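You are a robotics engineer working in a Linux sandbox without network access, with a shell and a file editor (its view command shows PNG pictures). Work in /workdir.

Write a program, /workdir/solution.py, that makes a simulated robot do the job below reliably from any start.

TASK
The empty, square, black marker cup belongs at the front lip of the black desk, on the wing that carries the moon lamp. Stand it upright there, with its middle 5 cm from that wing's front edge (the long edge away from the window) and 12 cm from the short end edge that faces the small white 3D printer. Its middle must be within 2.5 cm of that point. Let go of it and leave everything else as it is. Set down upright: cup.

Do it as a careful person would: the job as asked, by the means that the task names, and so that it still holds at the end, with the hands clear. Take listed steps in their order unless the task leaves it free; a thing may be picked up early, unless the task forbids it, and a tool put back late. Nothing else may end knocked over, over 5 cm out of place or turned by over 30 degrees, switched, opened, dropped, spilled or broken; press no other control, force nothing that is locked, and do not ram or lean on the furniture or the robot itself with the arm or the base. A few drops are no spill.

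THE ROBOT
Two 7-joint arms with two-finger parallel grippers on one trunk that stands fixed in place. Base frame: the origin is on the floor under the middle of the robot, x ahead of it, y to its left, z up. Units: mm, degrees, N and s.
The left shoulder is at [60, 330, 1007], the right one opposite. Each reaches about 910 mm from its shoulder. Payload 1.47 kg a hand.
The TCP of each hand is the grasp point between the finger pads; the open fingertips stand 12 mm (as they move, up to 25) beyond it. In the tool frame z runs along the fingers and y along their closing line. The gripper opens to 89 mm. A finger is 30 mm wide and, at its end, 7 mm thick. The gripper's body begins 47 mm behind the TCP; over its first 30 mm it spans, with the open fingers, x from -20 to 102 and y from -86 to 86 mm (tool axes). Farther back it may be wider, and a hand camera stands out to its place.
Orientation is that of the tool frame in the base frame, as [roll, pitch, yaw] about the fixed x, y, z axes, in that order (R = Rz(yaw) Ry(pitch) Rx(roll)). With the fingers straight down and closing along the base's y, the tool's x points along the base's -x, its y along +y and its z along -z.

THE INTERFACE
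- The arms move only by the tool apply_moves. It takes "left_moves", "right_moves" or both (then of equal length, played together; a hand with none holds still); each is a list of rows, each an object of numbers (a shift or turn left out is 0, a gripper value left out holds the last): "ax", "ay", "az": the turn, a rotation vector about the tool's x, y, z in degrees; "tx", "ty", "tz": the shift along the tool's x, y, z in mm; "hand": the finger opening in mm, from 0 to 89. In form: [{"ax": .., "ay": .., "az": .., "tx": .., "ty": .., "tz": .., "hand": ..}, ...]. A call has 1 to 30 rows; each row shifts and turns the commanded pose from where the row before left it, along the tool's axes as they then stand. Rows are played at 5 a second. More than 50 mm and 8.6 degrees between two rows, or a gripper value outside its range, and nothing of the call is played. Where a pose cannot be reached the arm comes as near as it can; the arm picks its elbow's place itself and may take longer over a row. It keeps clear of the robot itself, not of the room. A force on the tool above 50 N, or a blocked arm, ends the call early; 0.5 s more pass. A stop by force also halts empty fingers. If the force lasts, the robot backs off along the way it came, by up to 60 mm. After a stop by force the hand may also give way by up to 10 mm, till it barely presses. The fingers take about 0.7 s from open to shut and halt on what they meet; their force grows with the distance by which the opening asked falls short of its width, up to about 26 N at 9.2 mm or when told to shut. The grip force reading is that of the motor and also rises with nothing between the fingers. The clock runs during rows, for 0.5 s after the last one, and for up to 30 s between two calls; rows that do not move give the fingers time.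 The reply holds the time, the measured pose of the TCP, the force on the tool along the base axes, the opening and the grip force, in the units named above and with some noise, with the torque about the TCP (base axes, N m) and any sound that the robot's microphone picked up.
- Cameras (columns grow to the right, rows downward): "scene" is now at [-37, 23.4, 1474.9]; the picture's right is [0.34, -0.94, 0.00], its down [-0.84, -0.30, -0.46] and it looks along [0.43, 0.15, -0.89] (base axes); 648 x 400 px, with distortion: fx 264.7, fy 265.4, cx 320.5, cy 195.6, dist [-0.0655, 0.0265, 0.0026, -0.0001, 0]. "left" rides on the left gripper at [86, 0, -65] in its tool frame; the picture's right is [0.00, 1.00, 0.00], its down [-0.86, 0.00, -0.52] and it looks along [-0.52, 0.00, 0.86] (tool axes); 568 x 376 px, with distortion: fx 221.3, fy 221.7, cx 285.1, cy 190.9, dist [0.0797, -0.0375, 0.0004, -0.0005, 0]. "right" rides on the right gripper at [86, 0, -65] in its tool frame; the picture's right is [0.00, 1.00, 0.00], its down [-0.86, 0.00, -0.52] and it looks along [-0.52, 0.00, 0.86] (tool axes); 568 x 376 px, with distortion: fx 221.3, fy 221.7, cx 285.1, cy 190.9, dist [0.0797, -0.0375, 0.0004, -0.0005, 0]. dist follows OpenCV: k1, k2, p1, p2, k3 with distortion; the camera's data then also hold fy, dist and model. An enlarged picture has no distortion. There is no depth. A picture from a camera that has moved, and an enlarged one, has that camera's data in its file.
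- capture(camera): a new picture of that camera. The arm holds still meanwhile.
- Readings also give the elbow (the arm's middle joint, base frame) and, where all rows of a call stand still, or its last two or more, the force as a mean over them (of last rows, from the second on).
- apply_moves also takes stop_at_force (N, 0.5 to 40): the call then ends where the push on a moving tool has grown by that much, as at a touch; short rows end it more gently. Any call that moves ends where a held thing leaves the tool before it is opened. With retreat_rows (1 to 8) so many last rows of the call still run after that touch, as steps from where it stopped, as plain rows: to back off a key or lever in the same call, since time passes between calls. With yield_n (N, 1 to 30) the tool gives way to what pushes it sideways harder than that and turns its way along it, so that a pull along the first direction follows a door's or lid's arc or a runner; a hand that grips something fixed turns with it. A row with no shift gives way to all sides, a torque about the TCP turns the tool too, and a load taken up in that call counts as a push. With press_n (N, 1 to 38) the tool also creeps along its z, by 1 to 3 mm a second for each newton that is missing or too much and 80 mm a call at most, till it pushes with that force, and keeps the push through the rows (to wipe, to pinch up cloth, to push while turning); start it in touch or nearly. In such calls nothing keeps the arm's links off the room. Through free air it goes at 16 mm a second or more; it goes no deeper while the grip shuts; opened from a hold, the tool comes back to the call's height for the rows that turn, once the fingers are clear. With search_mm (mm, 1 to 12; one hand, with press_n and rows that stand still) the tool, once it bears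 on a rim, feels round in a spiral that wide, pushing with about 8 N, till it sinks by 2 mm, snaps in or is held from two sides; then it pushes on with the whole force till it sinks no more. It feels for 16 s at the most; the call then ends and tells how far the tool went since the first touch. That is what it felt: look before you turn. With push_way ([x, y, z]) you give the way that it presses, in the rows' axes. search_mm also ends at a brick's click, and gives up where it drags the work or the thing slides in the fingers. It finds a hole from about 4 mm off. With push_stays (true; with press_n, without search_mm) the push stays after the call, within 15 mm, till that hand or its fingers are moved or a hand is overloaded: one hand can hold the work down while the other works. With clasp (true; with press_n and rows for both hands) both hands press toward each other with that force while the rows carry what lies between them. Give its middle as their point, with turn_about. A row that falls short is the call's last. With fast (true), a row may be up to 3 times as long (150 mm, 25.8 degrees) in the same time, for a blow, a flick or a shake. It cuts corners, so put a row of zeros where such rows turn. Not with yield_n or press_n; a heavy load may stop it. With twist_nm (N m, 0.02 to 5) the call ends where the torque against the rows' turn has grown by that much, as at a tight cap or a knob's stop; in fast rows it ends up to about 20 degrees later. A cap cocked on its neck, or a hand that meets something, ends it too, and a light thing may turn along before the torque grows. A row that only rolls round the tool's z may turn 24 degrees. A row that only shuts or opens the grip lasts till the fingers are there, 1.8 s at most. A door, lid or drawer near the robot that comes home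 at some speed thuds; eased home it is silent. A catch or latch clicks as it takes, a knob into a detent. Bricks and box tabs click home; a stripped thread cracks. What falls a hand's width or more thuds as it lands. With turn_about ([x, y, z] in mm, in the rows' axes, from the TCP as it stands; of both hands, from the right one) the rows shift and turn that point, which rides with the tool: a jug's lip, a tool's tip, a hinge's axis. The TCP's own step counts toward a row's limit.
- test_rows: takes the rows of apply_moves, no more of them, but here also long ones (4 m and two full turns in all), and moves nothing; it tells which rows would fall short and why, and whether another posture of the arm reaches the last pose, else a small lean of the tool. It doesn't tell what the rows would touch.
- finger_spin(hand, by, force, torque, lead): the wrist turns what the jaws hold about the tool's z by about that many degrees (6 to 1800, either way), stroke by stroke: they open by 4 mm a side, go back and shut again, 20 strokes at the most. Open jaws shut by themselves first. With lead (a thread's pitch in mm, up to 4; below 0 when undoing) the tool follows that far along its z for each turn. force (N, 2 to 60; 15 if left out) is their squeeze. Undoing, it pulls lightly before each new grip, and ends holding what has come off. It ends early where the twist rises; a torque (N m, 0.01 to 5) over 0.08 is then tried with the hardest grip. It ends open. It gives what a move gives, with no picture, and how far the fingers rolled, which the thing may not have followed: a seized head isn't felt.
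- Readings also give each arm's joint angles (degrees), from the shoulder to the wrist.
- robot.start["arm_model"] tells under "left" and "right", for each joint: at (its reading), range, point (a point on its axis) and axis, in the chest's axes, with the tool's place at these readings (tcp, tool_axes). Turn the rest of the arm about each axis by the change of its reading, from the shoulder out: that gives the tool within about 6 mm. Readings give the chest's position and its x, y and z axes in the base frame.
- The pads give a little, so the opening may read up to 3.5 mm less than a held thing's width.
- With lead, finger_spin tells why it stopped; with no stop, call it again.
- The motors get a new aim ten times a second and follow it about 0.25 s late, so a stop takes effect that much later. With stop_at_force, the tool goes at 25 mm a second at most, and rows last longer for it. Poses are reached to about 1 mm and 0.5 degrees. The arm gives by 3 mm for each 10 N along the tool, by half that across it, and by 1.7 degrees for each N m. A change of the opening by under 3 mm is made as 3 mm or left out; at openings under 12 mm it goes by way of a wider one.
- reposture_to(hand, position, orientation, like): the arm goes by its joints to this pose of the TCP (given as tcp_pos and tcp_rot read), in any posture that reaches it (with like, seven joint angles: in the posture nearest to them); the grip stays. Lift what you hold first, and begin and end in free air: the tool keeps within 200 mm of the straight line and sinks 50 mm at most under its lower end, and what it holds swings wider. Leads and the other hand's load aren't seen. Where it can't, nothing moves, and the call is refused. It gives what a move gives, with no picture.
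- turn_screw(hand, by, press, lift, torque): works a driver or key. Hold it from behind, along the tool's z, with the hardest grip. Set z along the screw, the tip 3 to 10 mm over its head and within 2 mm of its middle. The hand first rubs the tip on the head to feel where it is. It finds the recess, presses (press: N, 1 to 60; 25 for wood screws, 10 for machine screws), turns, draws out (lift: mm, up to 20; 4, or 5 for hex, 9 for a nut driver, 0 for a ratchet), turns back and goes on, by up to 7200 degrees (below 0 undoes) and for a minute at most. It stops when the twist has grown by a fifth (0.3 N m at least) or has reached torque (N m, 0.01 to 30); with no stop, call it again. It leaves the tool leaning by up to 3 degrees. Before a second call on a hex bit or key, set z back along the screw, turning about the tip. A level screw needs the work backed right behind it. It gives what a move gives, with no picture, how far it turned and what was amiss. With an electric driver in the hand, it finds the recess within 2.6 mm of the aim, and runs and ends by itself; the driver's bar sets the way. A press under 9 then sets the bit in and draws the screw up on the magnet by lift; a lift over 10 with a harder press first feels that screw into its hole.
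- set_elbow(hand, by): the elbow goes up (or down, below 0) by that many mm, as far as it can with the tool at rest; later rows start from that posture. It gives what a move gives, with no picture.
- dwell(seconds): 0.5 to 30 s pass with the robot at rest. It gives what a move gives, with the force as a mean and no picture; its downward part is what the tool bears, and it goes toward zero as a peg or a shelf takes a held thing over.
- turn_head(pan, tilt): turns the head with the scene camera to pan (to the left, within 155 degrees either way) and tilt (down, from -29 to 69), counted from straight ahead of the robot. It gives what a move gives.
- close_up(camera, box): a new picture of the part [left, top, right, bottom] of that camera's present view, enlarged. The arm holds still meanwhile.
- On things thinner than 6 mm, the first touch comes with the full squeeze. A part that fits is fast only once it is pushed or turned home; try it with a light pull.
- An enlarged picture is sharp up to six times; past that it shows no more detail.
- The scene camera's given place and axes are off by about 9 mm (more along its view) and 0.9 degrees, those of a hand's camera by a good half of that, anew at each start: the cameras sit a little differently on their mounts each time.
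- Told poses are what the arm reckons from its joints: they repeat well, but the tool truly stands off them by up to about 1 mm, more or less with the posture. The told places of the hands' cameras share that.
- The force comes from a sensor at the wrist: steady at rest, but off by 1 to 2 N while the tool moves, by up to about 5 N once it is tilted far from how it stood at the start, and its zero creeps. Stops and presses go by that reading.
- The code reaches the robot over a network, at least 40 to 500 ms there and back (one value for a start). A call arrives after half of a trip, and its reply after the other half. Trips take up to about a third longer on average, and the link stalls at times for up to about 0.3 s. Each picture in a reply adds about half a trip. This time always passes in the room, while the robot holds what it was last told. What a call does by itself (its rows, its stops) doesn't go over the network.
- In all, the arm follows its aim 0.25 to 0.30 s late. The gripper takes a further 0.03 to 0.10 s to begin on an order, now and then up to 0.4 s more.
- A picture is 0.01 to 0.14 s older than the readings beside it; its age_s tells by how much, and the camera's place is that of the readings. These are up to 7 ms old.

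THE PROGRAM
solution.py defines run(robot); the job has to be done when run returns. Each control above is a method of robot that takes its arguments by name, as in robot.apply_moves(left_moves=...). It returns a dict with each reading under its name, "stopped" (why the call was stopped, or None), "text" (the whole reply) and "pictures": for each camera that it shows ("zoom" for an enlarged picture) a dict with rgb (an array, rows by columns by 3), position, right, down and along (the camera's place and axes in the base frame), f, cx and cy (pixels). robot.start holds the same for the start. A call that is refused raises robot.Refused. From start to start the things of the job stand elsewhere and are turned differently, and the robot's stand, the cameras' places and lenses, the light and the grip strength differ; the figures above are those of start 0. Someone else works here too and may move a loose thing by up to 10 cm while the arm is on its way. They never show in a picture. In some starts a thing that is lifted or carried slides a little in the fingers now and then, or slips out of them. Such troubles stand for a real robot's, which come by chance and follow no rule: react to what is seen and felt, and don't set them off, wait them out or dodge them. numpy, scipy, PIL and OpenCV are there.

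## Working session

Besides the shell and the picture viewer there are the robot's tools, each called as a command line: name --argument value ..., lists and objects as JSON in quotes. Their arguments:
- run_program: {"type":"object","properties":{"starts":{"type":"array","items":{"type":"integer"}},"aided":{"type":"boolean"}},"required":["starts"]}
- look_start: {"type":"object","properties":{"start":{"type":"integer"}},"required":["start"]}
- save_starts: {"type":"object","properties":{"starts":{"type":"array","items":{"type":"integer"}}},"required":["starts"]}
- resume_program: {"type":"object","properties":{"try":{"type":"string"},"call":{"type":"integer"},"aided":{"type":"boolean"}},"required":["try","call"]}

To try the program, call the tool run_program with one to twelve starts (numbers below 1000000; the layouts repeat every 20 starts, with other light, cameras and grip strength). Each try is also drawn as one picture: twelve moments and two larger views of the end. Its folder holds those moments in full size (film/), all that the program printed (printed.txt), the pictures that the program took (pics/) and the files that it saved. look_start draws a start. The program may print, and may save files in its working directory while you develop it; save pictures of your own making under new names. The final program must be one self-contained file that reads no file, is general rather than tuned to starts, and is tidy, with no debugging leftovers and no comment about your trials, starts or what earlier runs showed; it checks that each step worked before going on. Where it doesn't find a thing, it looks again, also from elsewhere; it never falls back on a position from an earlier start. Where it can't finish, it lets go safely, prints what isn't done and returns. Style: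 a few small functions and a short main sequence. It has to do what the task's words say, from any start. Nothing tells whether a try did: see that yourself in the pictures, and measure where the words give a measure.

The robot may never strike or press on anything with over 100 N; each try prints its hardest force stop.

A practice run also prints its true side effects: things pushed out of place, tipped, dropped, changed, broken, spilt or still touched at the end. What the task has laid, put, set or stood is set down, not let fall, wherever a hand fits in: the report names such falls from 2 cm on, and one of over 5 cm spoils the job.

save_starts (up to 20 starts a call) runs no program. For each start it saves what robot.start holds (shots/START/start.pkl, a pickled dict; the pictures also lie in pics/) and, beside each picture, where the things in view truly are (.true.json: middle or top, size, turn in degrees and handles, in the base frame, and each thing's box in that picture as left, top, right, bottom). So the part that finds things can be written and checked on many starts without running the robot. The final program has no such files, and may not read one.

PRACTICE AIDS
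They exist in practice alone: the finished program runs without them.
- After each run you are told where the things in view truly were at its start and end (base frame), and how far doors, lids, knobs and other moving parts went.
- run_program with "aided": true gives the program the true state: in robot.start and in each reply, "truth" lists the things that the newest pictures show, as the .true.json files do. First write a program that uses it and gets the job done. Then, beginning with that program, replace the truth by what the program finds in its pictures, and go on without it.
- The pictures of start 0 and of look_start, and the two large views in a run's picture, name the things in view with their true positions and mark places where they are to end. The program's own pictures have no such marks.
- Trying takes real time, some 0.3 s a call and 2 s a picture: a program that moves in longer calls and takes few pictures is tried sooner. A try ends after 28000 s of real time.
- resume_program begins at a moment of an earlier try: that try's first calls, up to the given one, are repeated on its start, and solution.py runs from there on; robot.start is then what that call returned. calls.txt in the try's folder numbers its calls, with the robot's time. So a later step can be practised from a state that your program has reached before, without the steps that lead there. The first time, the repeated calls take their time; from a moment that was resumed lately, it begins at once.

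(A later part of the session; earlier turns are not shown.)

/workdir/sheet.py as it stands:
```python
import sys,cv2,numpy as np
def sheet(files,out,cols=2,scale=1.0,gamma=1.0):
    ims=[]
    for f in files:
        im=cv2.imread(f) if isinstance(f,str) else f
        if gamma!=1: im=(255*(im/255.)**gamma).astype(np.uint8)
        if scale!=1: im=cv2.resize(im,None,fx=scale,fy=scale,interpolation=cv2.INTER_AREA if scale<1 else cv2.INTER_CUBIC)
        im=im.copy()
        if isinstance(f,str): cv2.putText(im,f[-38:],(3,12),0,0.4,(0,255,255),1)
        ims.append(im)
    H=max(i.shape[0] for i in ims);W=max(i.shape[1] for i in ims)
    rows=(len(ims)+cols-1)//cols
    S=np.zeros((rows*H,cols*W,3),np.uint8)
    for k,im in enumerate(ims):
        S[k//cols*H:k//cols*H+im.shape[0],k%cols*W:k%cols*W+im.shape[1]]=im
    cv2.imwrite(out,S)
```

run_program --starts '[20,21,22,23,24,25,26,27,28,29]' --aided true

```text
start 20: the program ran to its end; ended at 31 s after 34 calls; force stops 0; side effects: none; picture: runs/004_start20/film.png
truly, at the start (base frame, mm): pen cup middle [534.0, 73.0, 802.0], turned -96.0 degrees; desk right wing top [650.0, 80.0, 750.0], turned 0.0 degrees; moon lamp middle [745.0, -35.0, 893.0], turned -60.0 degrees; moon lamp power button middle [698.0, -62.0, 806.0], slid to -0.0 (shut 0.0, open 2.0); wooden block middle [830.0, 105.0, 792.0], turned 0.0 degrees; mouse mat middle [682.0, 520.0, 751.0], turned -48.0 degrees
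truly, at the end (base frame, mm): pen cup middle [541.0, -30.0, 802.0], turned -90.0 degrees; desk right wing top [650.0, 80.0, 750.0], turned 0.0 degrees; moon lamp power button middle [698.0, -62.0, 806.0], slid to -0.0 (shut 0.0, open 2.0); moon lamp middle [745.0, -35.0, 893.0], turned -60.0 degrees; wooden block middle [830.0, 105.0, 792.0], turned 0.0 degrees
truly, parts that move: moon lamp power button slides from 0 (shut) to 2 (open) mm: -0 at the start, -0 to -0 on the way, -0 at the end; small printer bed slides from -10 (shut) to 120 (open) mm: -0 at the start, -0 to -0 on the way, -0 at the end; small printer print head slides from -135 (shut) to 5 (open) mm: 0 at the start, 0 to 0 on the way, 0 at the end
nd would fall short: row 1 (row 1: the arm would meet the other arm; short by 38.0 mm and 3.0 degrees; another posture of the arm reaches the last pose)
TEST right -6.0 40 every row is in reach
GO left [ 528.   74. 1011.] None [528.1, 73.3, 1010.9] [179.8, 20.0, 174.2] [-0.6, -0.4, 0.2] [0.04, -0.07, 0.02] 88.9 0.1 [106.7, -5.9, -73.1, 117.3, -20.0, 48.1, -141.7]
SNAP h180 left [534.0, 73.0, 802.0] -96.0 0
GO left [528.  74. 931.] None [528.1, 73.8, 931.1] [-179.8, 20.0, 174.0] [-0.4, -0.3, 0.2] [0.03, -0.04, 0.02] 88.9 0.0 [100.3, 9.9, -70.9, 125.8, 2.1, 32.6, -156.4]
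SNAP h100 left [534.0, 73.0, 802.0] -96.0 0
GO left [528.  74. 886.] None [528.3, 73.6, 885.9] [-179.9, 19.9, 174.1] [-0.1, -0.3, 0.5] [0.04, 0.01, 0.01] 88.9 0.2 [92.1, 16.8, -62.0, 128.2, 13.3, 26.3, -163.5]
SNAP h55 left [534.0, 73.0, 802.0] -96.0 0
GO left [528.  74. 886.] None [528.2, 73.7, 886.1] [-179.8, 19.9, 174.0] [-0.4, 0.1, 0.6] [-0.02, -0.02, 0.0] 88.9 0.0 [90.9, 16.0, -60.9, 128.3, 11.6, 26.1, -162.4]
GO left [528.  74. 831.] None [527.8, 74.3, 831.3] [179.6, 19.9, 173.8] [-0.1, 0.2, 0.3] [-0.03, -0.01, -0.01] 88.9 0.0 [75.0, 20.3, -43.6, 130.0, 13.1, 17.8, -162.6]
SNAP g left [534.0, 73.0, 802.0] -96.0 0
GO left [528.  74. 831.] None [527.6, 73.2, 831.4] [-179.9, 20.4, 174.0] [-0.8, 0.1, 0.5] [0.07, -0.06, 0.02] 74.8 27.7 [74.9, 20.2, -43.3, 130.5, 13.4, 16.8, -162.7]
GO left [528.  74. 849.] None [528.1, 73.7, 848.1] [-179.8, 19.9, 174.0] [-0.2, 0.0, -1.7] [0.0, 0.0, -0.01] 74.8 27.4 [76.7, 17.9, -45.8, 129.8, 10.4, 20.0, -161.0]
SNAP lift left [534.0, 73.0, 819.0] -96.0 1
GO left [534. -30. 849.] None [534.2, -30.7, 848.7] [179.8, 19.9, -179.9] [-0.3, -0.2, -1.7] [0.0, -0.01, 0.0] 74.8 27.9 [78.9, 30.2, -41.5, 112.3, 11.2, 30.0, -144.9]
SNAP carry left [540.0, -30.0, 820.0] -90.0 1
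GO left [534. -30. 820.] stopped in row 8 (left hand): the force on the tool changed by as much as was asked; the commanded pose now lies on the row's line, as far along as the tool got [534.8, -29.6, 831.7] [-179.9, 20.2, -179.8] [-0.7, -0.1, -1.3] [-0.02, -0.12, 0.01] 74.8 27.6 [77.2, 31.5, -39.5, 113.2, 11.9, 27.1, -145.0]
GO left [535. -30. 832.] None [534.8, -29.6, 831.7] [180.0, 20.1, -179.8] [-0.9, 0.1, 0.2] [-0.02, -0.1, -0.01] 88.9 0.1 [77.2, 31.6, -39.5, 113.1, 11.9, 27.2, -145.0]
GO left [535. -30. 932.] None [534.8, -29.8, 932.5] [179.8, 19.8, 179.6] [-0.8, -0.2, 0.4] [0.02, -0.11, 0.01] 88.9 0.0 [82.4, 21.9, -46.2, 108.2, 4.4, 40.9, -142.8]
SNAP end left [541.0, -30.0, 802.0] -90.0 0

start 21: the program ran to its end; ended at 35 s after 35 calls; force stops 0; side effects: none; picture: runs/004_start21/film.png
truly, at the start (base frame, mm): pen cup middle [585.0, 155.0, 802.0], turned -74.0 degrees; desk right wing top [650.0, 130.0, 750.0], turned 0.0 degrees; small printer print head middle [760.0, -355.0, 778.0], slid to 0.0 (shut -135.0, open 5.0); small printer arm middle [781.0, -360.0, 777.0], slid to -0.3 (shut -112.0, open 80.0); round sign middle [700.0, -285.0, 626.0], turned -90.0 degrees; small printer bed middle [704.0, -285.0, 619.0], slid to -0.0 (shut -10.0, open 120.0); moon lamp middle [898.0, 15.0, 893.0], turned -60.0 degrees; small printer start button middle [660.0, -398.0, 604.0], slid to -0.0 (shut 0.0, open 2.0)
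truly, at the end (base frame, mm): pen cup middle [540.0, 20.0, 802.0], turned -90.0 degrees; desk right wing top [650.0, 130.0, 750.0], turned 0.0 degrees; moon lamp power button middle [851.0, -12.0, 806.0], slid to -0.0 (shut 0.0, open 2.0); moon lamp middle [898.0, 15.0, 893.0], turned -60.0 degrees
truly, parts that move: small printer print head slides from -135 (shut) to 5 (open) mm: 0 at the start, 0 to 0 on the way, 0 at the end; small printer arm slides from -112 (shut) to 80 (open) mm: -0.3 at the start, -0.3 to -0.3 on the way, -0.3 at the end; small printer bed slides from -10 (shut) to 120 (open) mm: -0 at the start, -0 to -0 on the way, -0 at the end; small printer start button slides from 0 (shut) to 2 (open) mm: -0 at the start, -0 to -0 on the way, -0 at the end; moon lamp power button slides from 0 (shut) to 2 (open) mm: -0 at the start, -0 to -0 on the way, -0 at the end
ast pose)
TEST right 16.0 50 right hand would fall short: row 1 (row 1: the arm would meet the other arm; short by 44.0 mm and 4.0 degrees; another posture of the arm reaches the last pose)
GO left [ 579.  153. 1011.] None [579.5, 152.6, 1010.8] [179.7, 19.8, -164.1] [-0.3, 0.3, 0.2] [-0.03, -0.02, 0.01] 88.8 0.1 [70.9, 4.1, -49.0, 111.9, -12.0, 50.5, -135.3]
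SNAP h180 left [585.0, 155.0, 802.0] -74.0 0
GO left [579. 153. 931.] None [579.2, 153.8, 931.1] [-180.0, 19.9, -164.0] [-0.4, 0.2, -0.2] [-0.01, -0.04, 0.02] 88.8 0.1 [69.8, 10.8, -49.4, 120.2, -6.6, 37.1, -137.2]
SNAP h100 left [585.0, 155.0, 802.0] -74.0 0
GO left [579. 153. 886.] None [579.4, 153.1, 885.1] [180.0, 20.0, -164.0] [-0.2, 0.0, -0.2] [0.01, -0.02, 0.04] 88.8 0.0 [66.2, 16.1, -45.8, 123.1, -2.0, 29.8, -139.2]
SNAP h55 left [650.0, 150.0, 802.0] -75.0 0
GO left [644. 148. 886.] None [644.6, 148.8, 886.6] [180.0, 20.1, -164.8] [0.0, 0.2, 0.1] [-0.01, -0.01, 0.02] 88.8 0.1 [55.6, 27.1, -39.3, 108.3, 8.6, 34.0, -149.3]
GO left [644. 148. 831.] None [643.9, 148.3, 830.7] [-179.9, 20.3, -164.9] [-0.4, 0.2, 0.0] [-0.02, -0.04, 0.02] 88.8 0.1 [52.0, 32.2, -34.5, 110.4, 11.2, 26.4, -150.1]
SNAP g left [650.0, 150.0, 802.0] -75.0 0
GO left [644. 148. 831.] None [644.4, 148.2, 831.1] [-179.7, 19.9, -165.1] [-0.4, 0.0, 0.0] [0.12, -0.07, 0.05] 74.8 28.3 [51.3, 32.1, -34.0, 110.2, 11.4, 26.7, -150.6]
GO left [644. 148. 849.] None [644.2, 149.1, 848.8] [179.7, 19.7, -164.9] [-0.2, 0.1, -1.9] [0.0, 0.0, 0.03] 74.8 27.8 [53.9, 30.9, -37.1, 109.4, 11.6, 29.9, -150.7]
SNAP lift left [650.0, 150.0, 818.0] -75.0 0
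GO left [534.  20. 849.] None [533.1, 19.8, 849.3] [179.7, 20.1, 179.7] [0.1, 0.8, -1.8] [-0.09, 0.04, 0.0] 74.8 27.7 [72.3, 22.3, -37.5, 120.9, 1.9, 25.2, -143.1]
SNAP carry left [540.0, 20.0, 818.0] -90.0 0
GO left [534.  20. 820.] stopped in row 7 (left hand): the force on the tool changed by as much as was asked; the commanded pose now lies on the row's line, as far along as the tool got [533.6, 19.8, 833.2] [-179.8, 20.1, -180.0] [-0.2, -0.4, 0.2] [0.1, 0.02, 0.05] 74.8 27.0 [70.4, 24.0, -35.4, 121.4, 3.2, 22.6, -143.6]
GO left [534.  20. 833.] None [533.6, 19.8, 833.2] [-179.8, 20.1, 179.9] [-0.3, -0.2, 0.2] [0.04, -0.03, 0.06] 88.8 0.1 [70.4, 24.0, -35.4, 121.4, 3.2, 22.6, -143.6]
GO left [534.  20. 933.] None [533.4, 19.0, 934.0] [-179.8, 20.1, -179.6] [-0.3, 0.4, -0.3] [-0.04, -0.04, 0.02] 88.8 0.2 [74.3, 12.7, -39.6, 116.3, -6.1, 37.7, -138.8]
SNAP end left [540.0, 20.0, 802.0] -90.0 0

start 22: the program ran to its end; ended at 35 s after 32 calls; force stops 0; side effects: none; picture: runs/004_start22/film.png
truly, at the start (base frame, mm): pen cup middle [655.0, -51.0, 802.0], turned -23.0 degrees; desk right wing top [700.0, 30.0, 750.0], turned 0.0 degrees
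truly, at the end (base frame, mm): pen cup middle [591.0, -81.0, 802.0], turned 0.0 degrees; desk right wing top [700.0, 30.0, 750.0], turned 0.0 degrees; moon lamp power button middle [825.0, -112.0, 806.0], slid to -0.0 (shut 0.0, open 2.0); moon lamp middle [872.0, -85.0, 893.0], turned -60.0 degrees; wooden block middle [957.0, 55.0, 792.0], turned 0.0 degrees
truly, parts that move: moon lamp power button slides from 0 (shut) to 2 (open) mm: -0 at the start, -0 to -0 on the way, -0 at the end; small printer bed slides from -10 (shut) to 120 (open) mm: -0 at the start, -0 to -0 on the way, -0 at the end; small printer print head slides from -135 (shut) to 5 (open) mm: 0 at the start, 0 to 0 on the way, 0 at the end
1109.2] [-179.9, 10.2, -180.0] [0.1, -0.3, 0.0] [0.03, 0.02, 0.01] 88.7 0.1 [46.4, -19.6, -17.8, 114.8, -11.1, 75.1, -148.9]
TEST left -23.0 20 every row is in reach
TEST right -23.0 20 every row is in reach
GO left [ 649.  -49. 1011.] None [649.6, -48.1, 1011.2] [-179.8, 19.8, 157.0] [0.0, 0.0, -0.2] [-0.01, 0.0, -0.01] 88.7 0.1 [42.9, 31.4, -13.2, 74.1, 4.5, 55.6, -172.2]
SNAP h180 left [655.0, -51.0, 802.0] -23.0 0
GO left [649. -49. 931.] None [649.1, -49.4, 929.7] [179.9, 20.0, 156.9] [0.2, 0.0, -0.1] [-0.02, 0.02, -0.01] 88.7 0.0 [44.6, 34.3, -14.3, 83.4, 6.1, 43.5, -172.7]
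SNAP h100 left [655.0, -51.0, 802.0] -23.0 0
GO left [649. -49. 886.] None [648.9, -48.3, 887.1] [179.9, 20.1, 156.9] [0.0, 0.0, -0.4] [-0.02, -0.01, 0.0] 88.7 0.1 [40.7, 36.4, -9.1, 86.6, 2.5, 37.6, -170.5]
SNAP h55 left [655.0, -51.0, 802.0] -23.0 0
GO left [649. -49. 886.] None [650.1, -49.0, 886.1] [180.0, 20.1, 157.0] [-0.2, 0.0, -0.3] [-0.04, -0.04, 0.01] 88.7 0.0 [40.6, 36.7, -9.0, 86.2, 2.5, 37.7, -170.5]
GO left [649. -49. 831.] None [649.2, -48.8, 830.5] [180.0, 20.1, 156.9] [0.0, 0.0, 0.1] [-0.01, 0.0, 0.0] 88.7 0.1 [35.2, 40.9, -2.3, 88.4, -4.2, 31.0, -166.1]
SNAP g left [655.0, -51.0, 802.0] -23.0 0
GO left [649. -49. 831.] None [649.1, -48.6, 830.4] [-179.9, 19.6, 157.4] [-0.5, 0.3, 0.6] [0.09, 0.08, 0.02] 75.1 27.6 [35.2, 41.1, -2.3, 87.9, -4.0, 31.8, -165.8]
GO left [649. -49. 849.] None [649.5, -48.3, 849.5] [179.9, 19.9, 156.8] [0.1, 0.1, -2.2] [-0.03, 0.02, -0.01] 75.1 27.6 [34.9, 39.3, -1.9, 87.8, -4.5, 33.5, -166.2]
SNAP lift left [656.0, -51.0, 821.0] -23.0 0
GO left [584. -80. 849.] None [584.4, -80.3, 848.5] [-179.8, 20.1, -179.9] [-0.3, -0.3, -2.1] [0.04, -0.02, 0.03] 75.1 27.7 [51.7, 35.8, -13.0, 93.6, -9.6, 36.5, -130.8]
SNAP carry left [591.0, -81.0, 820.0] 0.0 1
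GO left [584. -80. 820.] stopped in row 7 (left hand): the force on the tool changed by as much as was asked; the commanded pose now lies on the row's line, as far along as the tool got [583.9, -80.6, 831.0] [-179.9, 20.2, -179.9] [0.0, -0.1, -1.8] [0.01, 0.02, 0.0] 75.1 27.4 [51.4, 37.4, -12.7, 93.9, -10.1, 34.6, -130.0]
GO left [584. -81. 831.] None [583.9, -80.5, 831.0] [-179.9, 20.2, -179.9] [-0.2, -0.2, -0.1] [0.03, -0.03, 0.01] 88.4 0.1 [51.5, 37.4, -12.7, 93.9, -10.1, 34.6, -130.0]
GO left [584. -81. 931.] None [584.6, -81.0, 931.6] [180.0, 19.6, -179.9] [-0.1, 0.2, 0.0] [-0.02, -0.01, 0.0] 88.4 0.1 [50.1, 29.9, -10.8, 87.9, -10.1, 48.1, -132.8]
SNAP end left [591.0, -81.0, 802.0] 0.0 0

start 23: the program ran to its end; ended at 34 s after 34 calls; force stops 0; side effects: none; picture: runs/004_start23/film.png
truly, at the start (base frame, mm): pen cup middle [536.0, 108.0, 802.0], turned -67.0 degrees; desk right wing top [650.0, 130.0, 750.0], turned 0.0 degrees; small printer print head middle [760.0, -355.0, 778.0], slid to 0.0 (shut -135.0, open 5.0)
truly, at the end (base frame, mm): pen cup middle [541.0, 19.0, 802.0], turned -90.0 degrees; desk right wing top [650.0, 130.0, 750.0], turned 0.0 degrees; moon lamp power button middle [819.0, -12.0, 806.0], slid to -0.0 (shut 0.0, open 2.0); moon lamp middle [866.0, 15.0, 893.0], turned -60.0 degrees
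truly, parts that move: small printer print head slides from -135 (shut) to 5 (open) mm: 0 at the start, 0 to 0 on the way, 0 at the end; moon lamp power button slides from 0 (shut) to 2 (open) mm: -0 at the start, -0 to -0 on the way, -0 at the end; small printer bed slides from -10 (shut) to 120 (open) mm: -0 at the start, -0 to -0 on the way, -0 at the end; small printer arm slides from -112 (shut) to 80 (open) mm: -0.3 at the start, -0.3 to -0.3 on the way, -0.3 at the end
 right 23.0 30 right hand would fall short: row 1 (row 1: the arm would meet the other arm; short by 9.0 mm and 1.0 degrees; another posture of the arm reaches the last pose)
TEST right 23.0 40 every row is in reach
GO left [ 530.  106. 1011.] None [531.1, 103.8, 1013.3] [-179.6, 19.7, -156.8] [0.3, -0.3, 0.5] [0.03, 0.05, 0.01] 88.9 0.0 [38.6, -0.1, -7.2, 113.7, -19.1, 55.9, -116.1]
SNAP h180 left [536.0, 108.0, 802.0] -67.0 0
GO left [530. 106. 931.] None [530.1, 107.2, 929.1] [179.9, 19.9, -157.1] [0.2, -0.6, 0.1] [0.09, 0.02, 0.03] 88.9 0.0 [37.5, 4.6, -7.2, 122.3, -22.6, 43.5, -111.5]
SNAP h100 left [546.0, 49.0, 802.0] -65.0 0
GO left [540.  47. 886.] None [540.4, 46.8, 886.8] [179.9, 20.1, -157.1] [0.7, -0.3, 0.2] [0.05, 0.11, 0.02] 88.9 0.1 [40.1, 15.5, -5.0, 115.1, -24.3, 41.3, -104.5]
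SNAP h55 left [551.0, 11.0, 802.0] -66.0 0
GO left [546.   9. 886.] None [545.4, 7.5, 885.5] [179.9, 20.1, -156.1] [-0.1, -0.3, 0.1] [0.04, -0.01, 0.01] 88.9 0.0 [42.0, 20.5, -3.6, 107.7, -23.8, 44.8, -101.4]
GO left [546.   9. 831.] None [546.3, 8.8, 830.3] [179.9, 20.2, -156.1] [0.1, -0.4, 0.1] [0.05, 0.02, 0.01] 88.9 0.1 [41.9, 25.8, -4.3, 109.7, -26.5, 38.0, -97.8]
SNAP g left [551.0, 11.0, 802.0] -66.0 0
GO left [546.   9. 831.] None [545.9, 9.1, 830.4] [-180.0, 19.7, -155.7] [0.6, -0.3, 0.3] [0.04, 0.11, 0.02] 74.8 27.6 [41.5, 25.8, -4.0, 109.6, -25.8, 38.2, -98.1]
GO left [546.   9. 849.] None [544.7, 8.2, 849.4] [-179.8, 20.1, -156.1] [0.4, -0.5, -1.3] [0.07, 0.1, 0.02] 74.8 27.5 [41.5, 23.6, -3.5, 109.6, -25.8, 40.0, -98.9]
SNAP lift left [550.0, 10.0, 822.0] -66.0 0
GO left [534.  20. 849.] None [533.7, 20.2, 848.9] [180.0, 19.9, -179.9] [0.4, -0.7, -1.4] [0.11, 0.09, 0.03] 74.8 28.4 [36.4, 18.1, -1.2, 119.9, -24.2, 27.6, -124.5]
SNAP carry left [540.0, 20.0, 822.0] -90.0 0
GO left [534.  20. 820.] stopped in row 8 (left hand): the force on the tool changed by as much as was asked; the commanded pose now lies on the row's line, as far along as the tool got [534.8, 19.5, 830.1] [180.0, 19.9, -179.8] [0.3, -0.1, -1.6] [0.03, 0.07, 0.0] 74.8 28.6 [36.5, 20.6, -1.6, 119.9, -25.9, 25.4, -122.6]
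GO left [535.  20. 830.] None [534.5, 19.7, 830.2] [180.0, 20.0, 179.7] [0.5, -0.9, 0.2] [0.13, 0.08, 0.04] 88.9 0.1 [36.3, 20.4, -1.5, 120.1, -26.0, 25.0, -123.1]
GO left [535.  20. 930.] None [534.5, 19.9, 930.5] [-179.8, 20.3, -179.9] [0.4, -0.1, 0.4] [0.02, 0.08, -0.01] 88.9 0.0 [34.0, 10.2, 2.4, 116.2, -19.6, 38.5, -129.9]
SNAP end left [541.0, 19.0, 802.0] -90.0 0

start 24: the program ran to its end; ended at 31 s after 32 calls; force stops 0; side effects: none; picture: runs/004_start24/film.png
truly, at the start (base frame, mm): pen cup middle [639.0, 0.0, 802.0], turned 7.0 degrees; desk right wing top [650.0, 80.0, 750.0], turned 0.0 degrees; moon lamp middle [846.0, -35.0, 893.0], turned -60.0 degrees
truly, at the end (base frame, mm): pen cup middle [539.0, -30.0, 802.0], turned 0.0 degrees; desk right wing top [650.0, 80.0, 750.0], turned 0.0 degrees; moon lamp power button middle [799.0, -62.0, 806.0], slid to -0.0 (shut 0.0, open 2.0); moon lamp middle [846.0, -35.0, 893.0], turned -60.0 degrees; wooden block middle [931.0, 105.0, 792.0], turned 0.0 degrees
truly, parts that move: moon lamp power button slides from 0 (shut) to 2 (open) mm: -0 at the start, -0 to -0 on the way, -0 at the end; small printer bed slides from -10 (shut) to 120 (open) mm: -0 at the start, -0 to -0 on the way, -0 at the end; small printer print head slides from -135 (shut) to 5 (open) mm: 0 at the start, 0 to 0 on the way, 0 at the end; small printer arm slides from -112 (shut) to 80 (open) mm: -0.3 at the start, -0.3 to -0.3 on the way, -0.3 at the end
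0 1110] None [450.5, 169.9, 1109.2] [179.9, 10.1, 179.9] [-0.2, -0.1, 0.0] [0.02, -0.03, 0.01] 88.7 0.0 [15.4, -18.4, 7.5, 114.7, -1.6, 74.3, -157.1]
TEST left 7.0 20 every row is in reach
TEST right 7.0 20 every row is in reach
GO left [ 6.330e+02 -1.000e+00  1.011e+03] None [631.9, -1.6, 1009.9] [-179.9, 19.7, -173.1] [0.1, -0.2, -0.6] [0.03, -0.02, 0.01] 88.7 0.1 [23.8, 25.9, 13.3, 81.0, -21.7, 60.3, -129.3]
SNAP h180 left [639.0, 0.0, 802.0] 7.0 0
GO left [633.  -1. 931.] None [634.7, -0.1, 932.7] [179.9, 20.1, -173.1] [0.2, 0.1, 0.5] [-0.01, 0.03, 0.0] 88.7 0.0 [23.6, 29.0, 12.2, 89.0, -25.2, 49.6, -125.3]
SNAP h100 left [639.0, 0.0, 802.0] 7.0 0
GO left [633.  -1. 886.] None [632.4, -1.2, 885.1] [179.9, 20.1, -173.1] [0.0, 0.0, 0.1] [0.0, 0.0, 0.01] 88.7 0.0 [24.1, 31.9, 11.2, 92.4, -27.6, 43.8, -122.3]
SNAP h55 left [639.0, 0.0, 802.0] 7.0 0
GO left [633.  -1. 886.] None [633.1, -0.9, 886.3] [179.9, 20.0, -173.2] [0.2, 0.2, 0.0] [-0.02, 0.02, 0.0] 88.7 0.1 [24.0, 31.9, 11.3, 92.2, -27.5, 43.9, -122.5]
GO left [633.  -1. 831.] None [633.3, -0.3, 830.2] [-179.7, 20.0, -172.5] [0.2, -0.2, 0.4] [0.03, 0.04, 0.01] 88.7 0.0 [24.6, 36.6, 9.6, 94.2, -30.4, 37.4, -118.6]
SNAP g left [639.0, 0.0, 802.0] 7.0 0
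GO left [633.  -1. 831.] None [632.0, -1.0, 831.4] [179.9, 20.0, -173.3] [0.1, -0.1, 0.0] [0.02, 0.02, 0.01] 74.9 26.9 [24.7, 36.4, 9.8, 94.2, -30.5, 37.7, -119.1]
GO left [633.  -1. 849.] None [633.4, 0.1, 848.4] [179.9, 20.0, -172.8] [0.0, 0.1, -1.9] [0.0, 0.01, 0.0] 74.9 26.7 [24.3, 35.0, 10.3, 93.6, -29.7, 39.8, -119.7]
SNAP lift left [639.0, 1.0, 820.0] 7.0 0
GO left [534. -30. 849.] None [534.1, -29.9, 849.3] [180.0, 19.7, 180.0] [0.3, 0.1, -1.7] [0.0, 0.05, 0.0] 74.9 26.3 [29.2, 23.7, 11.4, 111.2, -31.4, 33.8, -116.4]
SNAP carry left [539.0, -30.0, 821.0] 0.0 0
GO left [534. -30. 820.] stopped in row 8 (left hand): the force on the tool changed by as much as was asked; the commanded pose now lies on the row's line, as far along as the tool got [533.4, -30.0, 830.8] [-180.0, 20.1, 180.0] [0.3, 0.0, -1.5] [0.01, 0.04, 0.01] 74.9 26.6 [30.0, 25.6, 10.4, 111.8, -33.9, 31.4, -113.8]
GO left [533. -30. 831.] None [533.6, -30.1, 831.0] [-180.0, 20.1, 180.0] [0.0, -0.3, 0.0] [0.04, -0.01, 0.02] 88.3 0.1 [30.0, 25.6, 10.4, 111.8, -33.9, 31.4, -113.8]
GO left [533. -30. 931.] None [533.2, -30.0, 930.7] [-180.0, 20.1, 180.0] [-0.2, 0.1, 0.3] [-0.01, -0.02, 0.0] 88.3 0.1 [26.9, 16.4, 15.2, 107.9, -25.5, 43.5, -122.4]
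SNAP end left [539.0, -30.0, 802.0] 0.0 0

start 25: the program ran to its end; ended at 39 s after 32 calls; force stops 0; side effects: none; picture: runs/004_start25/film.png
truly, at the start (base frame, mm): pen cup middle [634.0, 76.0, 802.0], turned 89.0 degrees
truly, at the end (base frame, mm): pen cup middle [590.0, -31.0, 802.0], turned 90.0 degrees; desk right wing top [700.0, 80.0, 750.0], turned 0.0 degrees; moon lamp power button middle [803.0, -62.0, 806.0], slid to -0.0 (shut 0.0, open 2.0); moon lamp middle [850.0, -35.0, 893.0], turned -60.0 degrees; wooden block middle [935.0, 105.0, 792.0], turned 0.0 degrees
truly, parts that move: moon lamp power button slides from 0 (shut) to 2 (open) mm: -0 at the start, -0 to -0 on the way, -0 at the end; small printer bed slides from -10 (shut) to 120 (open) mm: -0 at the start, -0 to -0 on the way, -0 at the end; small printer print head slides from -135 (shut) to 5 (open) mm: 0 at the start, 0 to 0 on the way, 0 at the end
5, 171.0, 1108.5] [179.9, 9.8, 179.6] [0.0, 0.1, 0.3] [-0.03, 0.02, 0.0] 88.8 0.0 [39.7, -18.4, -12.7, 114.3, -8.8, 75.1, -151.4]
TEST left -1.0 20 every row is in reach
TEST right -1.0 20 every row is in reach
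GO left [ 628.   76. 1011.] None [627.7, 76.3, 1012.6] [-179.9, 20.0, 179.5] [-0.1, 0.1, -0.1] [-0.04, -0.02, -0.01] 88.8 0.0 [38.0, 15.2, -12.9, 96.8, -6.5, 50.4, -151.1]
SNAP h180 left [634.0, 76.0, 802.0] 89.0 0
GO left [628.  76. 931.] None [628.8, 76.1, 931.1] [-179.9, 19.9, 179.0] [0.0, -0.3, 0.0] [0.03, 0.01, 0.02] 88.8 0.1 [36.7, 19.6, -11.8, 104.5, -7.0, 38.3, -150.0]
SNAP h100 left [634.0, 76.0, 802.0] 89.0 0
GO left [628.  76. 886.] None [627.9, 76.3, 885.1] [180.0, 20.2, 179.0] [0.1, -0.3, 0.3] [0.03, 0.03, 0.01] 88.8 0.1 [38.8, 23.3, -14.1, 107.7, -5.9, 31.5, -149.8]
SNAP h55 left [615.0, 9.0, 802.0] 92.0 0
GO left [609.   9. 886.] None [608.3, 8.7, 886.2] [-179.8, 20.3, -178.3] [0.1, -0.5, -0.1] [0.03, 0.01, 0.02] 88.8 0.0 [45.2, 26.3, -13.9, 102.4, -9.1, 35.6, -138.0]
GO left [609.   9. 831.] None [609.2, 8.5, 830.9] [-180.0, 19.7, -177.7] [0.1, -0.3, 0.2] [0.03, 0.02, 0.02] 88.8 0.2 [44.3, 31.9, -13.1, 103.4, -9.4, 29.7, -136.1]
SNAP g left [615.0, 9.0, 802.0] 92.0 0
GO left [609.   9. 831.] None [608.6, 8.3, 831.7] [180.0, 20.0, -178.0] [-0.1, 0.0, 0.2] [-0.06, -0.01, 0.01] 75.2 28.1 [44.3, 31.7, -13.2, 103.8, -9.7, 29.2, -136.1]
GO left [609.   9. 849.] None [609.3, 8.9, 848.6] [179.9, 19.9, -178.1] [0.0, 0.2, -1.7] [-0.05, 0.03, -0.01] 75.2 27.8 [44.1, 30.0, -12.9, 103.1, -9.9, 31.6, -136.6]
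SNAP lift left [615.0, 9.0, 820.0] 91.0 0
GO left [584. -30. 849.] None [583.9, -29.6, 849.0] [179.9, 20.1, -179.9] [-0.2, 0.2, -2.1] [-0.05, -0.02, -0.02] 75.2 27.7 [49.3, 30.1, -13.9, 103.0, -10.3, 32.2, -133.7]
SNAP carry left [590.0, -30.0, 820.0] 90.0 0
GO left [584. -30. 820.] stopped in row 7 (left hand): the force on the tool changed by as much as was asked; the commanded pose now lies on the row's line, as far along as the tool got [584.3, -30.2, 831.3] [-180.0, 20.0, -179.9] [0.3, -0.4, -1.5] [0.03, 0.06, 0.03] 75.2 27.5 [48.8, 32.0, -13.4, 103.1, -10.5, 30.2, -133.1]
GO left [584. -30. 831.] None [584.3, -30.1, 831.4] [-180.0, 20.0, 179.6] [0.1, 0.0, 0.1] [0.0, 0.03, 0.01] 88.3 0.0 [48.6, 31.9, -13.2, 103.3, -10.6, 30.0, -133.6]
GO left [584. -30. 931.] None [583.6, -29.6, 930.7] [180.0, 20.1, -179.9] [0.1, 0.0, -0.2] [0.0, 0.02, 0.0] 88.3 0.1 [47.9, 23.1, -11.8, 98.8, -11.0, 43.0, -135.2]
SNAP end left [590.0, -31.0, 802.0] 90.0 0

start 26: the program crashed; ended at 15 s after 11 calls; force stops 0; side effects: none; picture: runs/004_start26/film.png
truly, at the start (base frame, mm): pen cup middle [582.0, 89.0, 802.0], turned 87.0 degrees; moon lamp middle [807.0, -35.0, 893.0], turned -60.0 degrees; moon lamp power button middle [760.0, -62.0, 806.0], slid to -0.0 (shut 0.0, open 2.0); mouse mat middle [682.0, 520.0, 751.0], turned -48.0 degrees
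truly, at the end (base frame, mm): pen cup middle [582.0, 89.0, 802.0], turned 87.0 degrees; desk right wing top [650.0, 80.0, 750.0], turned 0.0 degrees; moon lamp middle [807.0, -35.0, 893.0], turned -60.0 degrees; wooden block middle [892.0, 105.0, 792.0], turned 0.0 degrees
truly, parts that move: moon lamp power button slides from 0 (shut) to 2 (open) mm: -0 at the start, -0 to -0 on the way, -0 at the end
GO left [ 471.  276. 1110.] None [471.0, 276.1, 1110.3] [179.9, 0.1, 179.8] [0.1, 0.0, -0.2] [0.0, 0.01, 0.01] 88.9 0.1 [75.6, -23.8, -53.7, 105.3, -19.1, 89.3, -155.6]
GO left [ 450  170 1110] None [451.0, 169.8, 1109.8] [179.7, 10.1, -179.9] [0.0, 0.1, 0.0] [-0.01, -0.02, -0.01] 88.9 0.1 [76.5, -25.3, -40.3, 113.4, -22.9, 79.1, -139.0]
GO right [ 444. -129. 1110.] None [443.4, -128.9, 1110.2] [179.9, 0.0, -179.9] [-0.1, 0.1, -0.5] [-0.02, -0.03, -0.01] 88.9 0.0 [49.8, -8.9, -20.0, 102.4, -3.0, 85.9, -149.9]
GO right [ 450 -170 1110] None [450.2, -169.4, 1109.5] [-180.0, 9.8, -179.9] [-0.4, 0.5, 0.0] [-0.06, -0.07, -0.01] 88.9 0.1 [47.7, -19.2, -18.9, 114.2, -11.3, 75.7, -148.8]
SNAP s1 left [582.0, 89.0, 802.0] 87.0 0
SNAP s1 right [582.0, 89.0, 802.0] 87.0 0
SNAP s1 scene [582.0, 89.0, 802.0] 87.0 0
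GO right [ 380 -330 1120] None [379.0, -330.0, 1119.9] [179.8, 0.2, 180.0] [-0.1, 0.2, 0.0] [-0.03, -0.01, 0.0] 88.9 0.1 [40.6, -35.2, -27.1, 118.9, -15.1, 92.8, -163.0]
GO left [ 600   60 1110] None [600.1, 60.1, 1111.6] [-179.8, 4.8, 180.0] [0.2, 0.4, 0.4] [-0.07, 0.02, -0.01] 88.9 0.2 [56.3, 32.3, -49.2, 59.4, 23.1, 92.8, -164.9]
SNAP s2 left [582.0, 89.0, 802.0] 87.0 0
Traceback (most recent call last):
  File "solution.py", line 42, in run
    w=np.array(T['desk right wing']['top']); goal=w+[-110,-110,0]
               ~^^^^^^^^^^^^^^^^^^^
KeyError: 'desk right wing'

start 27: the program ran to its end; ended at 36 s after 32 calls; force stops 0; side effects: none; picture: runs/004_start27/film.png
truly, at the start (base frame, mm): pen cup middle [690.0, 122.0, 802.0], turned 8.0 degrees; desk right wing top [650.0, -20.0, 750.0], turned 0.0 degrees; mouse mat middle [682.0, 420.0, 751.0], turned -48.0 degrees; computer mouse middle [720.0, 460.0, 771.0], turned -40.0 degrees; coaster middle [885.0, 260.0, 754.0], turned 0.0 degrees
truly, at the end (base frame, mm): pen cup middle [539.0, -129.0, 802.0], turned 0.0 degrees; desk right wing top [650.0, -20.0, 750.0], turned 0.0 degrees; moon lamp power button middle [888.0, -53.0, 806.0], slid to -0.0 (shut 0.0, open 2.0); moon lamp middle [935.0, -26.0, 893.0], turned -60.0 degrees
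truly, parts that move: moon lamp power button slides from 0 (shut) to 2 (open) mm: -0 at the start, -0 to -0 on the way, -0 at the end; upright monitor power button slides from 0 (shut) to 2 (open) mm: -0 at the start, -0 to -0 on the way, -0 at the end; small printer bed slides from -10 (shut) to 120 (open) mm: -0 at the start, -0 to -0 on the way, -0 at the end; small printer print head slides from -135 (shut) to 5 (open) mm: 0 at the start, 0 to 0 on the way, 0 at the end
[179.8, 10.1, -179.9] [-0.5, -0.4, 0.2] [0.05, -0.06, 0.01] 88.9 0.1 [5.1, -18.8, 16.1, 114.5, 1.4, 74.2, -159.4]
TEST left 8.0 20 every row is in reach
TEST right 8.0 20 every row is in reach
GO left [ 684.  121. 1011.] None [682.7, 121.3, 1012.2] [180.0, 20.0, -172.2] [-0.2, -0.2, 0.3] [0.02, -0.01, 0.0] 88.9 0.0 [8.0, 23.3, 16.7, 85.6, -20.0, 55.9, -140.9]
SNAP h180 left [690.0, 122.0, 802.0] 8.0 0
GO left [684. 121. 931.] None [685.1, 120.9, 930.1] [-180.0, 20.0, -171.8] [0.1, -0.3, 0.2] [0.03, 0.04, 0.04] 88.9 0.0 [8.3, 27.3, 15.3, 93.1, -23.6, 45.0, -136.4]
SNAP h100 left [690.0, 122.0, 802.0] 8.0 0
GO left [684. 121. 886.] None [683.9, 121.4, 886.6] [180.0, 20.0, -172.2] [-0.2, -0.5, 0.2] [0.07, -0.02, 0.02] 88.9 0.1 [8.6, 30.2, 14.2, 96.0, -26.1, 39.4, -134.2]
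SNAP h55 left [690.0, 122.0, 802.0] 8.0 0
GO left [684. 121. 886.] None [683.6, 121.3, 885.4] [-180.0, 19.9, -171.8] [-0.5, -0.1, 0.1] [0.0, -0.07, 0.0] 88.9 0.1 [8.8, 30.3, 14.0, 96.0, -26.2, 39.4, -133.6]
GO left [684. 121. 831.] None [684.3, 121.2, 831.6] [-180.0, 19.9, -172.2] [-0.3, 0.1, 0.1] [-0.02, -0.03, -0.01] 88.9 0.1 [9.8, 35.1, 12.1, 97.5, -29.5, 33.3, -130.7]
SNAP g left [690.0, 122.0, 802.0] 8.0 0
GO left [684. 121. 831.] None [684.1, 121.0, 831.6] [-179.9, 20.3, -171.8] [0.1, 0.1, 1.8] [-0.02, 0.05, 0.03] 74.9 24.3 [10.1, 35.0, 11.8, 97.8, -29.9, 32.9, -129.9]
GO left [684. 121. 849.] None [683.7, 121.2, 848.3] [179.9, 19.9, -171.8] [-0.4, -0.6, -1.9] [0.08, -0.04, 0.02] 74.9 24.8 [9.5, 33.5, 12.8, 97.1, -28.7, 35.4, -131.2]
SNAP lift left [689.0, 122.0, 819.0] 8.0 0
GO left [ 534. -130.  849.] None [533.5, -129.5, 848.2] [-179.9, 20.1, 179.7] [0.2, -0.1, -2.0] [0.01, 0.03, 0.0] 74.9 25.1 [34.0, 36.4, 17.0, 91.7, -36.1, 44.4, -109.3]
SNAP carry left [539.0, -129.0, 813.0] 0.0 0
GO left [ 534. -130.  820.] stopped in row 6 (left hand): the force on the tool changed by as much as was asked; the commanded pose now lies on the row's line, as far along as the tool got [533.4, -129.6, 837.9] [-180.0, 20.4, 179.6] [-0.4, 0.2, -1.2] [-0.03, -0.03, -0.01] 74.9 25.1 [34.4, 37.2, 16.4, 92.2, -37.1, 43.1, -108.3]
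GO left [ 533. -130.  838.] None [533.5, -129.7, 838.0] [-179.9, 19.9, -179.8] [-0.2, -0.3, 0.3] [0.05, -0.02, 0.02] 88.6 0.1 [34.3, 37.5, 16.6, 91.6, -36.5, 43.7, -108.4]
GO left [ 533. -130.  938.] None [533.0, -129.5, 936.8] [179.9, 19.7, -179.9] [-0.1, 0.1, 0.4] [-0.02, 0.0, 0.0] 88.6 0.0 [32.7, 30.6, 20.3, 86.3, -31.0, 55.3, -114.8]
SNAP end left [539.0, -129.0, 802.0] 0.0 0

start 28: the program crashed; ended at 13 s after 11 calls; force stops 0; side effects: none; picture: runs/004_start28/film.png
truly, at the start (base frame, mm): pen cup middle [803.0, 49.0, 802.0], turned 96.0 degrees
truly, at the end (base frame, mm): pen cup middle [803.0, 49.0, 802.0], turned 96.0 degrees
GO left [ 439.  148. 1110.] None [438.3, 147.8, 1110.0] [-180.0, 0.0, 180.0] [-0.3, 0.4, -0.2] [-0.05, -0.04, 0.0] 88.7 0.1 [39.9, -11.1, -12.5, 105.1, -2.4, 85.8, -152.2]
GO left [ 450  170 1110] None [449.1, 169.8, 1109.2] [179.9, 10.2, 179.9] [-0.5, -0.3, -0.5] [0.05, -0.08, 0.0] 88.7 0.1 [38.7, -18.9, -11.5, 114.8, -8.8, 74.9, -150.9]
GO right [ 411. -214. 1110.] None [410.0, -213.6, 1109.8] [179.9, 0.0, 179.8] [-0.2, 0.0, 0.1] [0.0, -0.04, 0.0] 88.7 0.1 [79.3, -32.3, -43.5, 112.9, -21.6, 91.6, -140.0]
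GO right [ 450 -170 1110] None [450.8, -170.4, 1109.9] [-179.7, 9.9, -179.9] [-0.5, -0.1, 0.2] [0.03, -0.09, 0.01] 88.7 0.1 [80.8, -26.9, -43.1, 113.1, -24.9, 80.3, -137.5]
SNAP s1 left [803.0, 49.0, 802.0] 96.0 0
SNAP s1 right [803.0, 49.0, 802.0] 96.0 0
SNAP s1 scene [803.0, 49.0, 802.0] 96.0 0
GO right [ 380 -330 1120] None [380.1, -329.9, 1119.7] [179.6, 0.1, -179.9] [-0.1, 0.5, 0.6] [-0.06, -0.02, 0.01] 88.7 0.1 [68.8, -47.2, -40.4, 117.1, -28.6, 100.5, -147.2]
GO left [ 600   60 1110] None [600.4, 60.2, 1111.0] [179.9, 4.9, 179.9] [-0.3, 0.5, 0.1] [-0.08, -0.03, 0.0] 88.7 0.1 [35.2, 25.9, -12.1, 60.3, 3.2, 89.9, -155.4]
SNAP s2 left [803.0, 49.0, 802.0] 96.0 0
Traceback (most recent call last):
  File "solution.py", line 42, in run
    w=np.array(T['desk right wing']['top']); goal=w+[-110,-110,0]
               ~^^^^^^^^^^^^^^^^^^^
KeyError: 'desk right wing'

start 29: the program ran to its end; ended at 31 s after 34 calls; force stops 0; side effects: none; picture: runs/004_start29/film.png
truly, at the start (base frame, mm): pen cup middle [525.0, 94.0, 802.0], turned 98.0 degrees; desk right wing top [650.0, 80.0, 750.0], turned 0.0 degrees; moon lamp power button middle [770.0, -62.0, 806.0], slid to -0.0 (shut 0.0, open 2.0); moon lamp middle [817.0, -35.0, 893.0], turned -60.0 degrees; small printer print head middle [760.0, -405.0, 778.0], slid to 0.0 (shut -135.0, open 5.0); small printer arm middle [781.0, -410.0, 777.0], slid to -0.3 (shut -112.0, open 80.0); mouse mat middle [682.0, 520.0, 751.0], turned -48.0 degrees; round sign middle [700.0, -335.0, 626.0], turned -90.0 degrees; small printer bed middle [704.0, -335.0, 619.0], slid to -0.0 (shut -10.0, open 120.0)
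truly, at the end (base frame, mm): pen cup middle [541.0, -29.0, 802.0], turned 90.0 degrees; desk right wing top [650.0, 80.0, 750.0], turned 0.0 degrees; moon lamp power button middle [770.0, -62.0, 806.0], slid to -0.0 (shut 0.0, open 2.0); moon lamp middle [817.0, -35.0, 893.0], turned -60.0 degrees; wooden block middle [902.0, 105.0, 792.0], turned 0.0 degrees
truly, parts that move: moon lamp power button slides from 0 (shut) to 2 (open) mm: -0 at the start, -0 to -0 on the way, -0 at the end; small printer print head slides from -135 (shut) to 5 (open) mm: 0 at the start, 0 to 0 on the way, 0 at the end; small printer arm slides from -112 (shut) to 80 (open) mm: -0.3 at the start, -0.3 to -0.3 on the way, -0.3 at the end; small printer bed slides from -10 (shut) to 120 (open) mm: -0 at the start, -0 to -0 on the way, -0 at the end
: row 1 (row 1: the arm would meet the other arm; short by 14.0 mm and 1.0 degrees; another posture of the arm reaches the last pose)
TEST right 8.0 40 every row is in reach
GO left [ 519.   93. 1011.] None [519.6, 92.4, 1011.5] [-179.9, 19.8, -171.8] [-0.9, 0.5, -0.8] [-0.05, -0.18, -0.03] 88.9 0.1 [96.4, -7.1, -62.2, 118.0, -24.6, 52.5, -125.4]
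SNAP h180 left [525.0, 94.0, 802.0] 98.0 0
GO left [519.  93. 931.] None [519.7, 93.6, 930.9] [180.0, 20.2, -171.9] [-0.8, 0.6, -0.8] [-0.05, -0.18, -0.05] 88.9 0.0 [94.0, 3.7, -63.8, 126.8, -15.5, 36.6, -129.9]
SNAP h100 left [525.0, 94.0, 802.0] 98.0 0
GO left [519.  93. 886.] None [518.5, 92.9, 886.2] [180.0, 20.0, -172.3] [-0.8, 1.0, -0.9] [-0.09, -0.18, -0.05] 88.9 0.0 [91.3, 12.3, -61.6, 130.1, -3.7, 28.3, -137.5]
SNAP h55 left [525.0, 94.0, 802.0] 98.0 0
GO left [519.  93. 886.] None [519.4, 92.6, 886.0] [-179.9, 20.1, -171.9] [-0.9, 0.5, -1.0] [-0.04, -0.21, -0.03] 88.9 0.1 [91.2, 12.5, -61.5, 129.9, -3.5, 28.4, -137.2]
GO left [519.  93. 831.] None [519.1, 93.6, 830.5] [-179.9, 20.1, -171.8] [-1.1, 0.5, -0.9] [-0.05, -0.23, -0.03] 88.9 0.0 [82.1, 20.6, -51.3, 132.1, 7.5, 19.7, -143.7]
SNAP g left [525.0, 94.0, 802.0] 98.0 0
GO left [519.  93. 831.] None [518.8, 93.0, 831.3] [-179.9, 20.1, -172.2] [-0.7, 0.6, -0.9] [-0.04, -0.23, -0.06] 75.3 28.1 [82.1, 20.4, -51.3, 132.2, 7.1, 19.7, -143.9]
GO left [519.  93. 849.] None [519.2, 93.3, 849.3] [179.9, 19.4, -171.8] [-0.6, 0.8, -2.8] [-0.08, -0.15, -0.05] 75.3 27.9 [84.5, 18.0, -54.3, 131.1, 4.2, 23.5, -142.0]
SNAP lift left [525.0, 94.0, 820.0] 99.0 1
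GO left [534. -30. 849.] None [533.7, -30.5, 848.0] [-179.8, 20.3, -179.9] [-0.8, 1.1, -3.1] [-0.12, -0.19, -0.05] 75.3 27.6 [78.9, 29.8, -41.3, 113.1, 10.9, 28.8, -144.7]
SNAP carry left [540.0, -30.0, 819.0] 91.0 0
GO left [534. -30. 820.] stopped in row 7 (left hand): the force on the tool changed by as much as was asked; the commanded pose now lies on the row's line, as far along as the tool got [534.3, -29.0, 831.3] [179.9, 20.2, 179.8] [-0.7, 0.6, -2.7] [-0.07, -0.16, -0.03] 75.3 28.0 [77.2, 31.4, -39.3, 113.5, 11.6, 26.8, -145.1]
GO left [534. -29. 831.] None [533.4, -29.6, 831.0] [180.0, 19.8, 179.9] [-1.0, 0.6, -0.9] [-0.06, -0.21, -0.03] 88.5 0.0 [76.8, 31.3, -38.9, 113.3, 11.8, 27.3, -145.4]
GO left [534. -29. 931.] None [533.7, -29.4, 932.3] [179.7, 20.0, -179.9] [-0.8, 0.7, -0.9] [-0.07, -0.18, -0.04] 88.5 0.1 [83.0, 21.9, -46.7, 108.4, 4.0, 40.9, -141.9]
SNAP end left [541.0, -29.0, 802.0] 90.0 0
```

```bash
cd /workdir && ls runs/004_start20 && cat > data.py <<'E'
import pickle,glob,json,numpy as np
WING={0:(650,80),1:(650,130),2:(700,30),3:(650,130),4:(650,80),5:(700,80),6:(650,80),7:(650,-20),8:(850,80),9:(650,80),10:(650,80),11:(650,130),12:(650,80),13:(650,130),14:(650,80),15:(650,130),16:(650,80),17:(650,130),18:(700,80),19:(650,30)}
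def corner(s): w=WING[s%20]; return np.array([w[0]-160,w[1]-230.])
def load(pat='runs/004_start*'):
    out={}
    for d in sorted(glob.glob(pat)):
        try: out[int(d.split('start')[-1])]=pickle.load(open(d+'/data.pkl','rb'))
        except FileNotFoundError: pass
    return out
E
python3 -c "
from sheet import *; from data import *
D=load()
ims=[]
for s in (22,27,28):
  ims+=[d['pic']['rgb'][:,:,::-1] for d in D[s] if d['tag'] in('s1','s2') and d['cam']!='scene']
sheet(ims,'pics/t.png',3,gamma=0.7)
ims=[]
for s in (23,27):
  ims+=[d['pic']['rgb'][:,:,::-1] for d in D[s] if d['tag'] in('h180','h100','h55','g','carry','end')]
sheet(ims,'pics/t2.png',3,gamma=0.7)
"
```

```text
calls.txt
data.pkl
film
film.png
pics
printed.txt
solution.py
```

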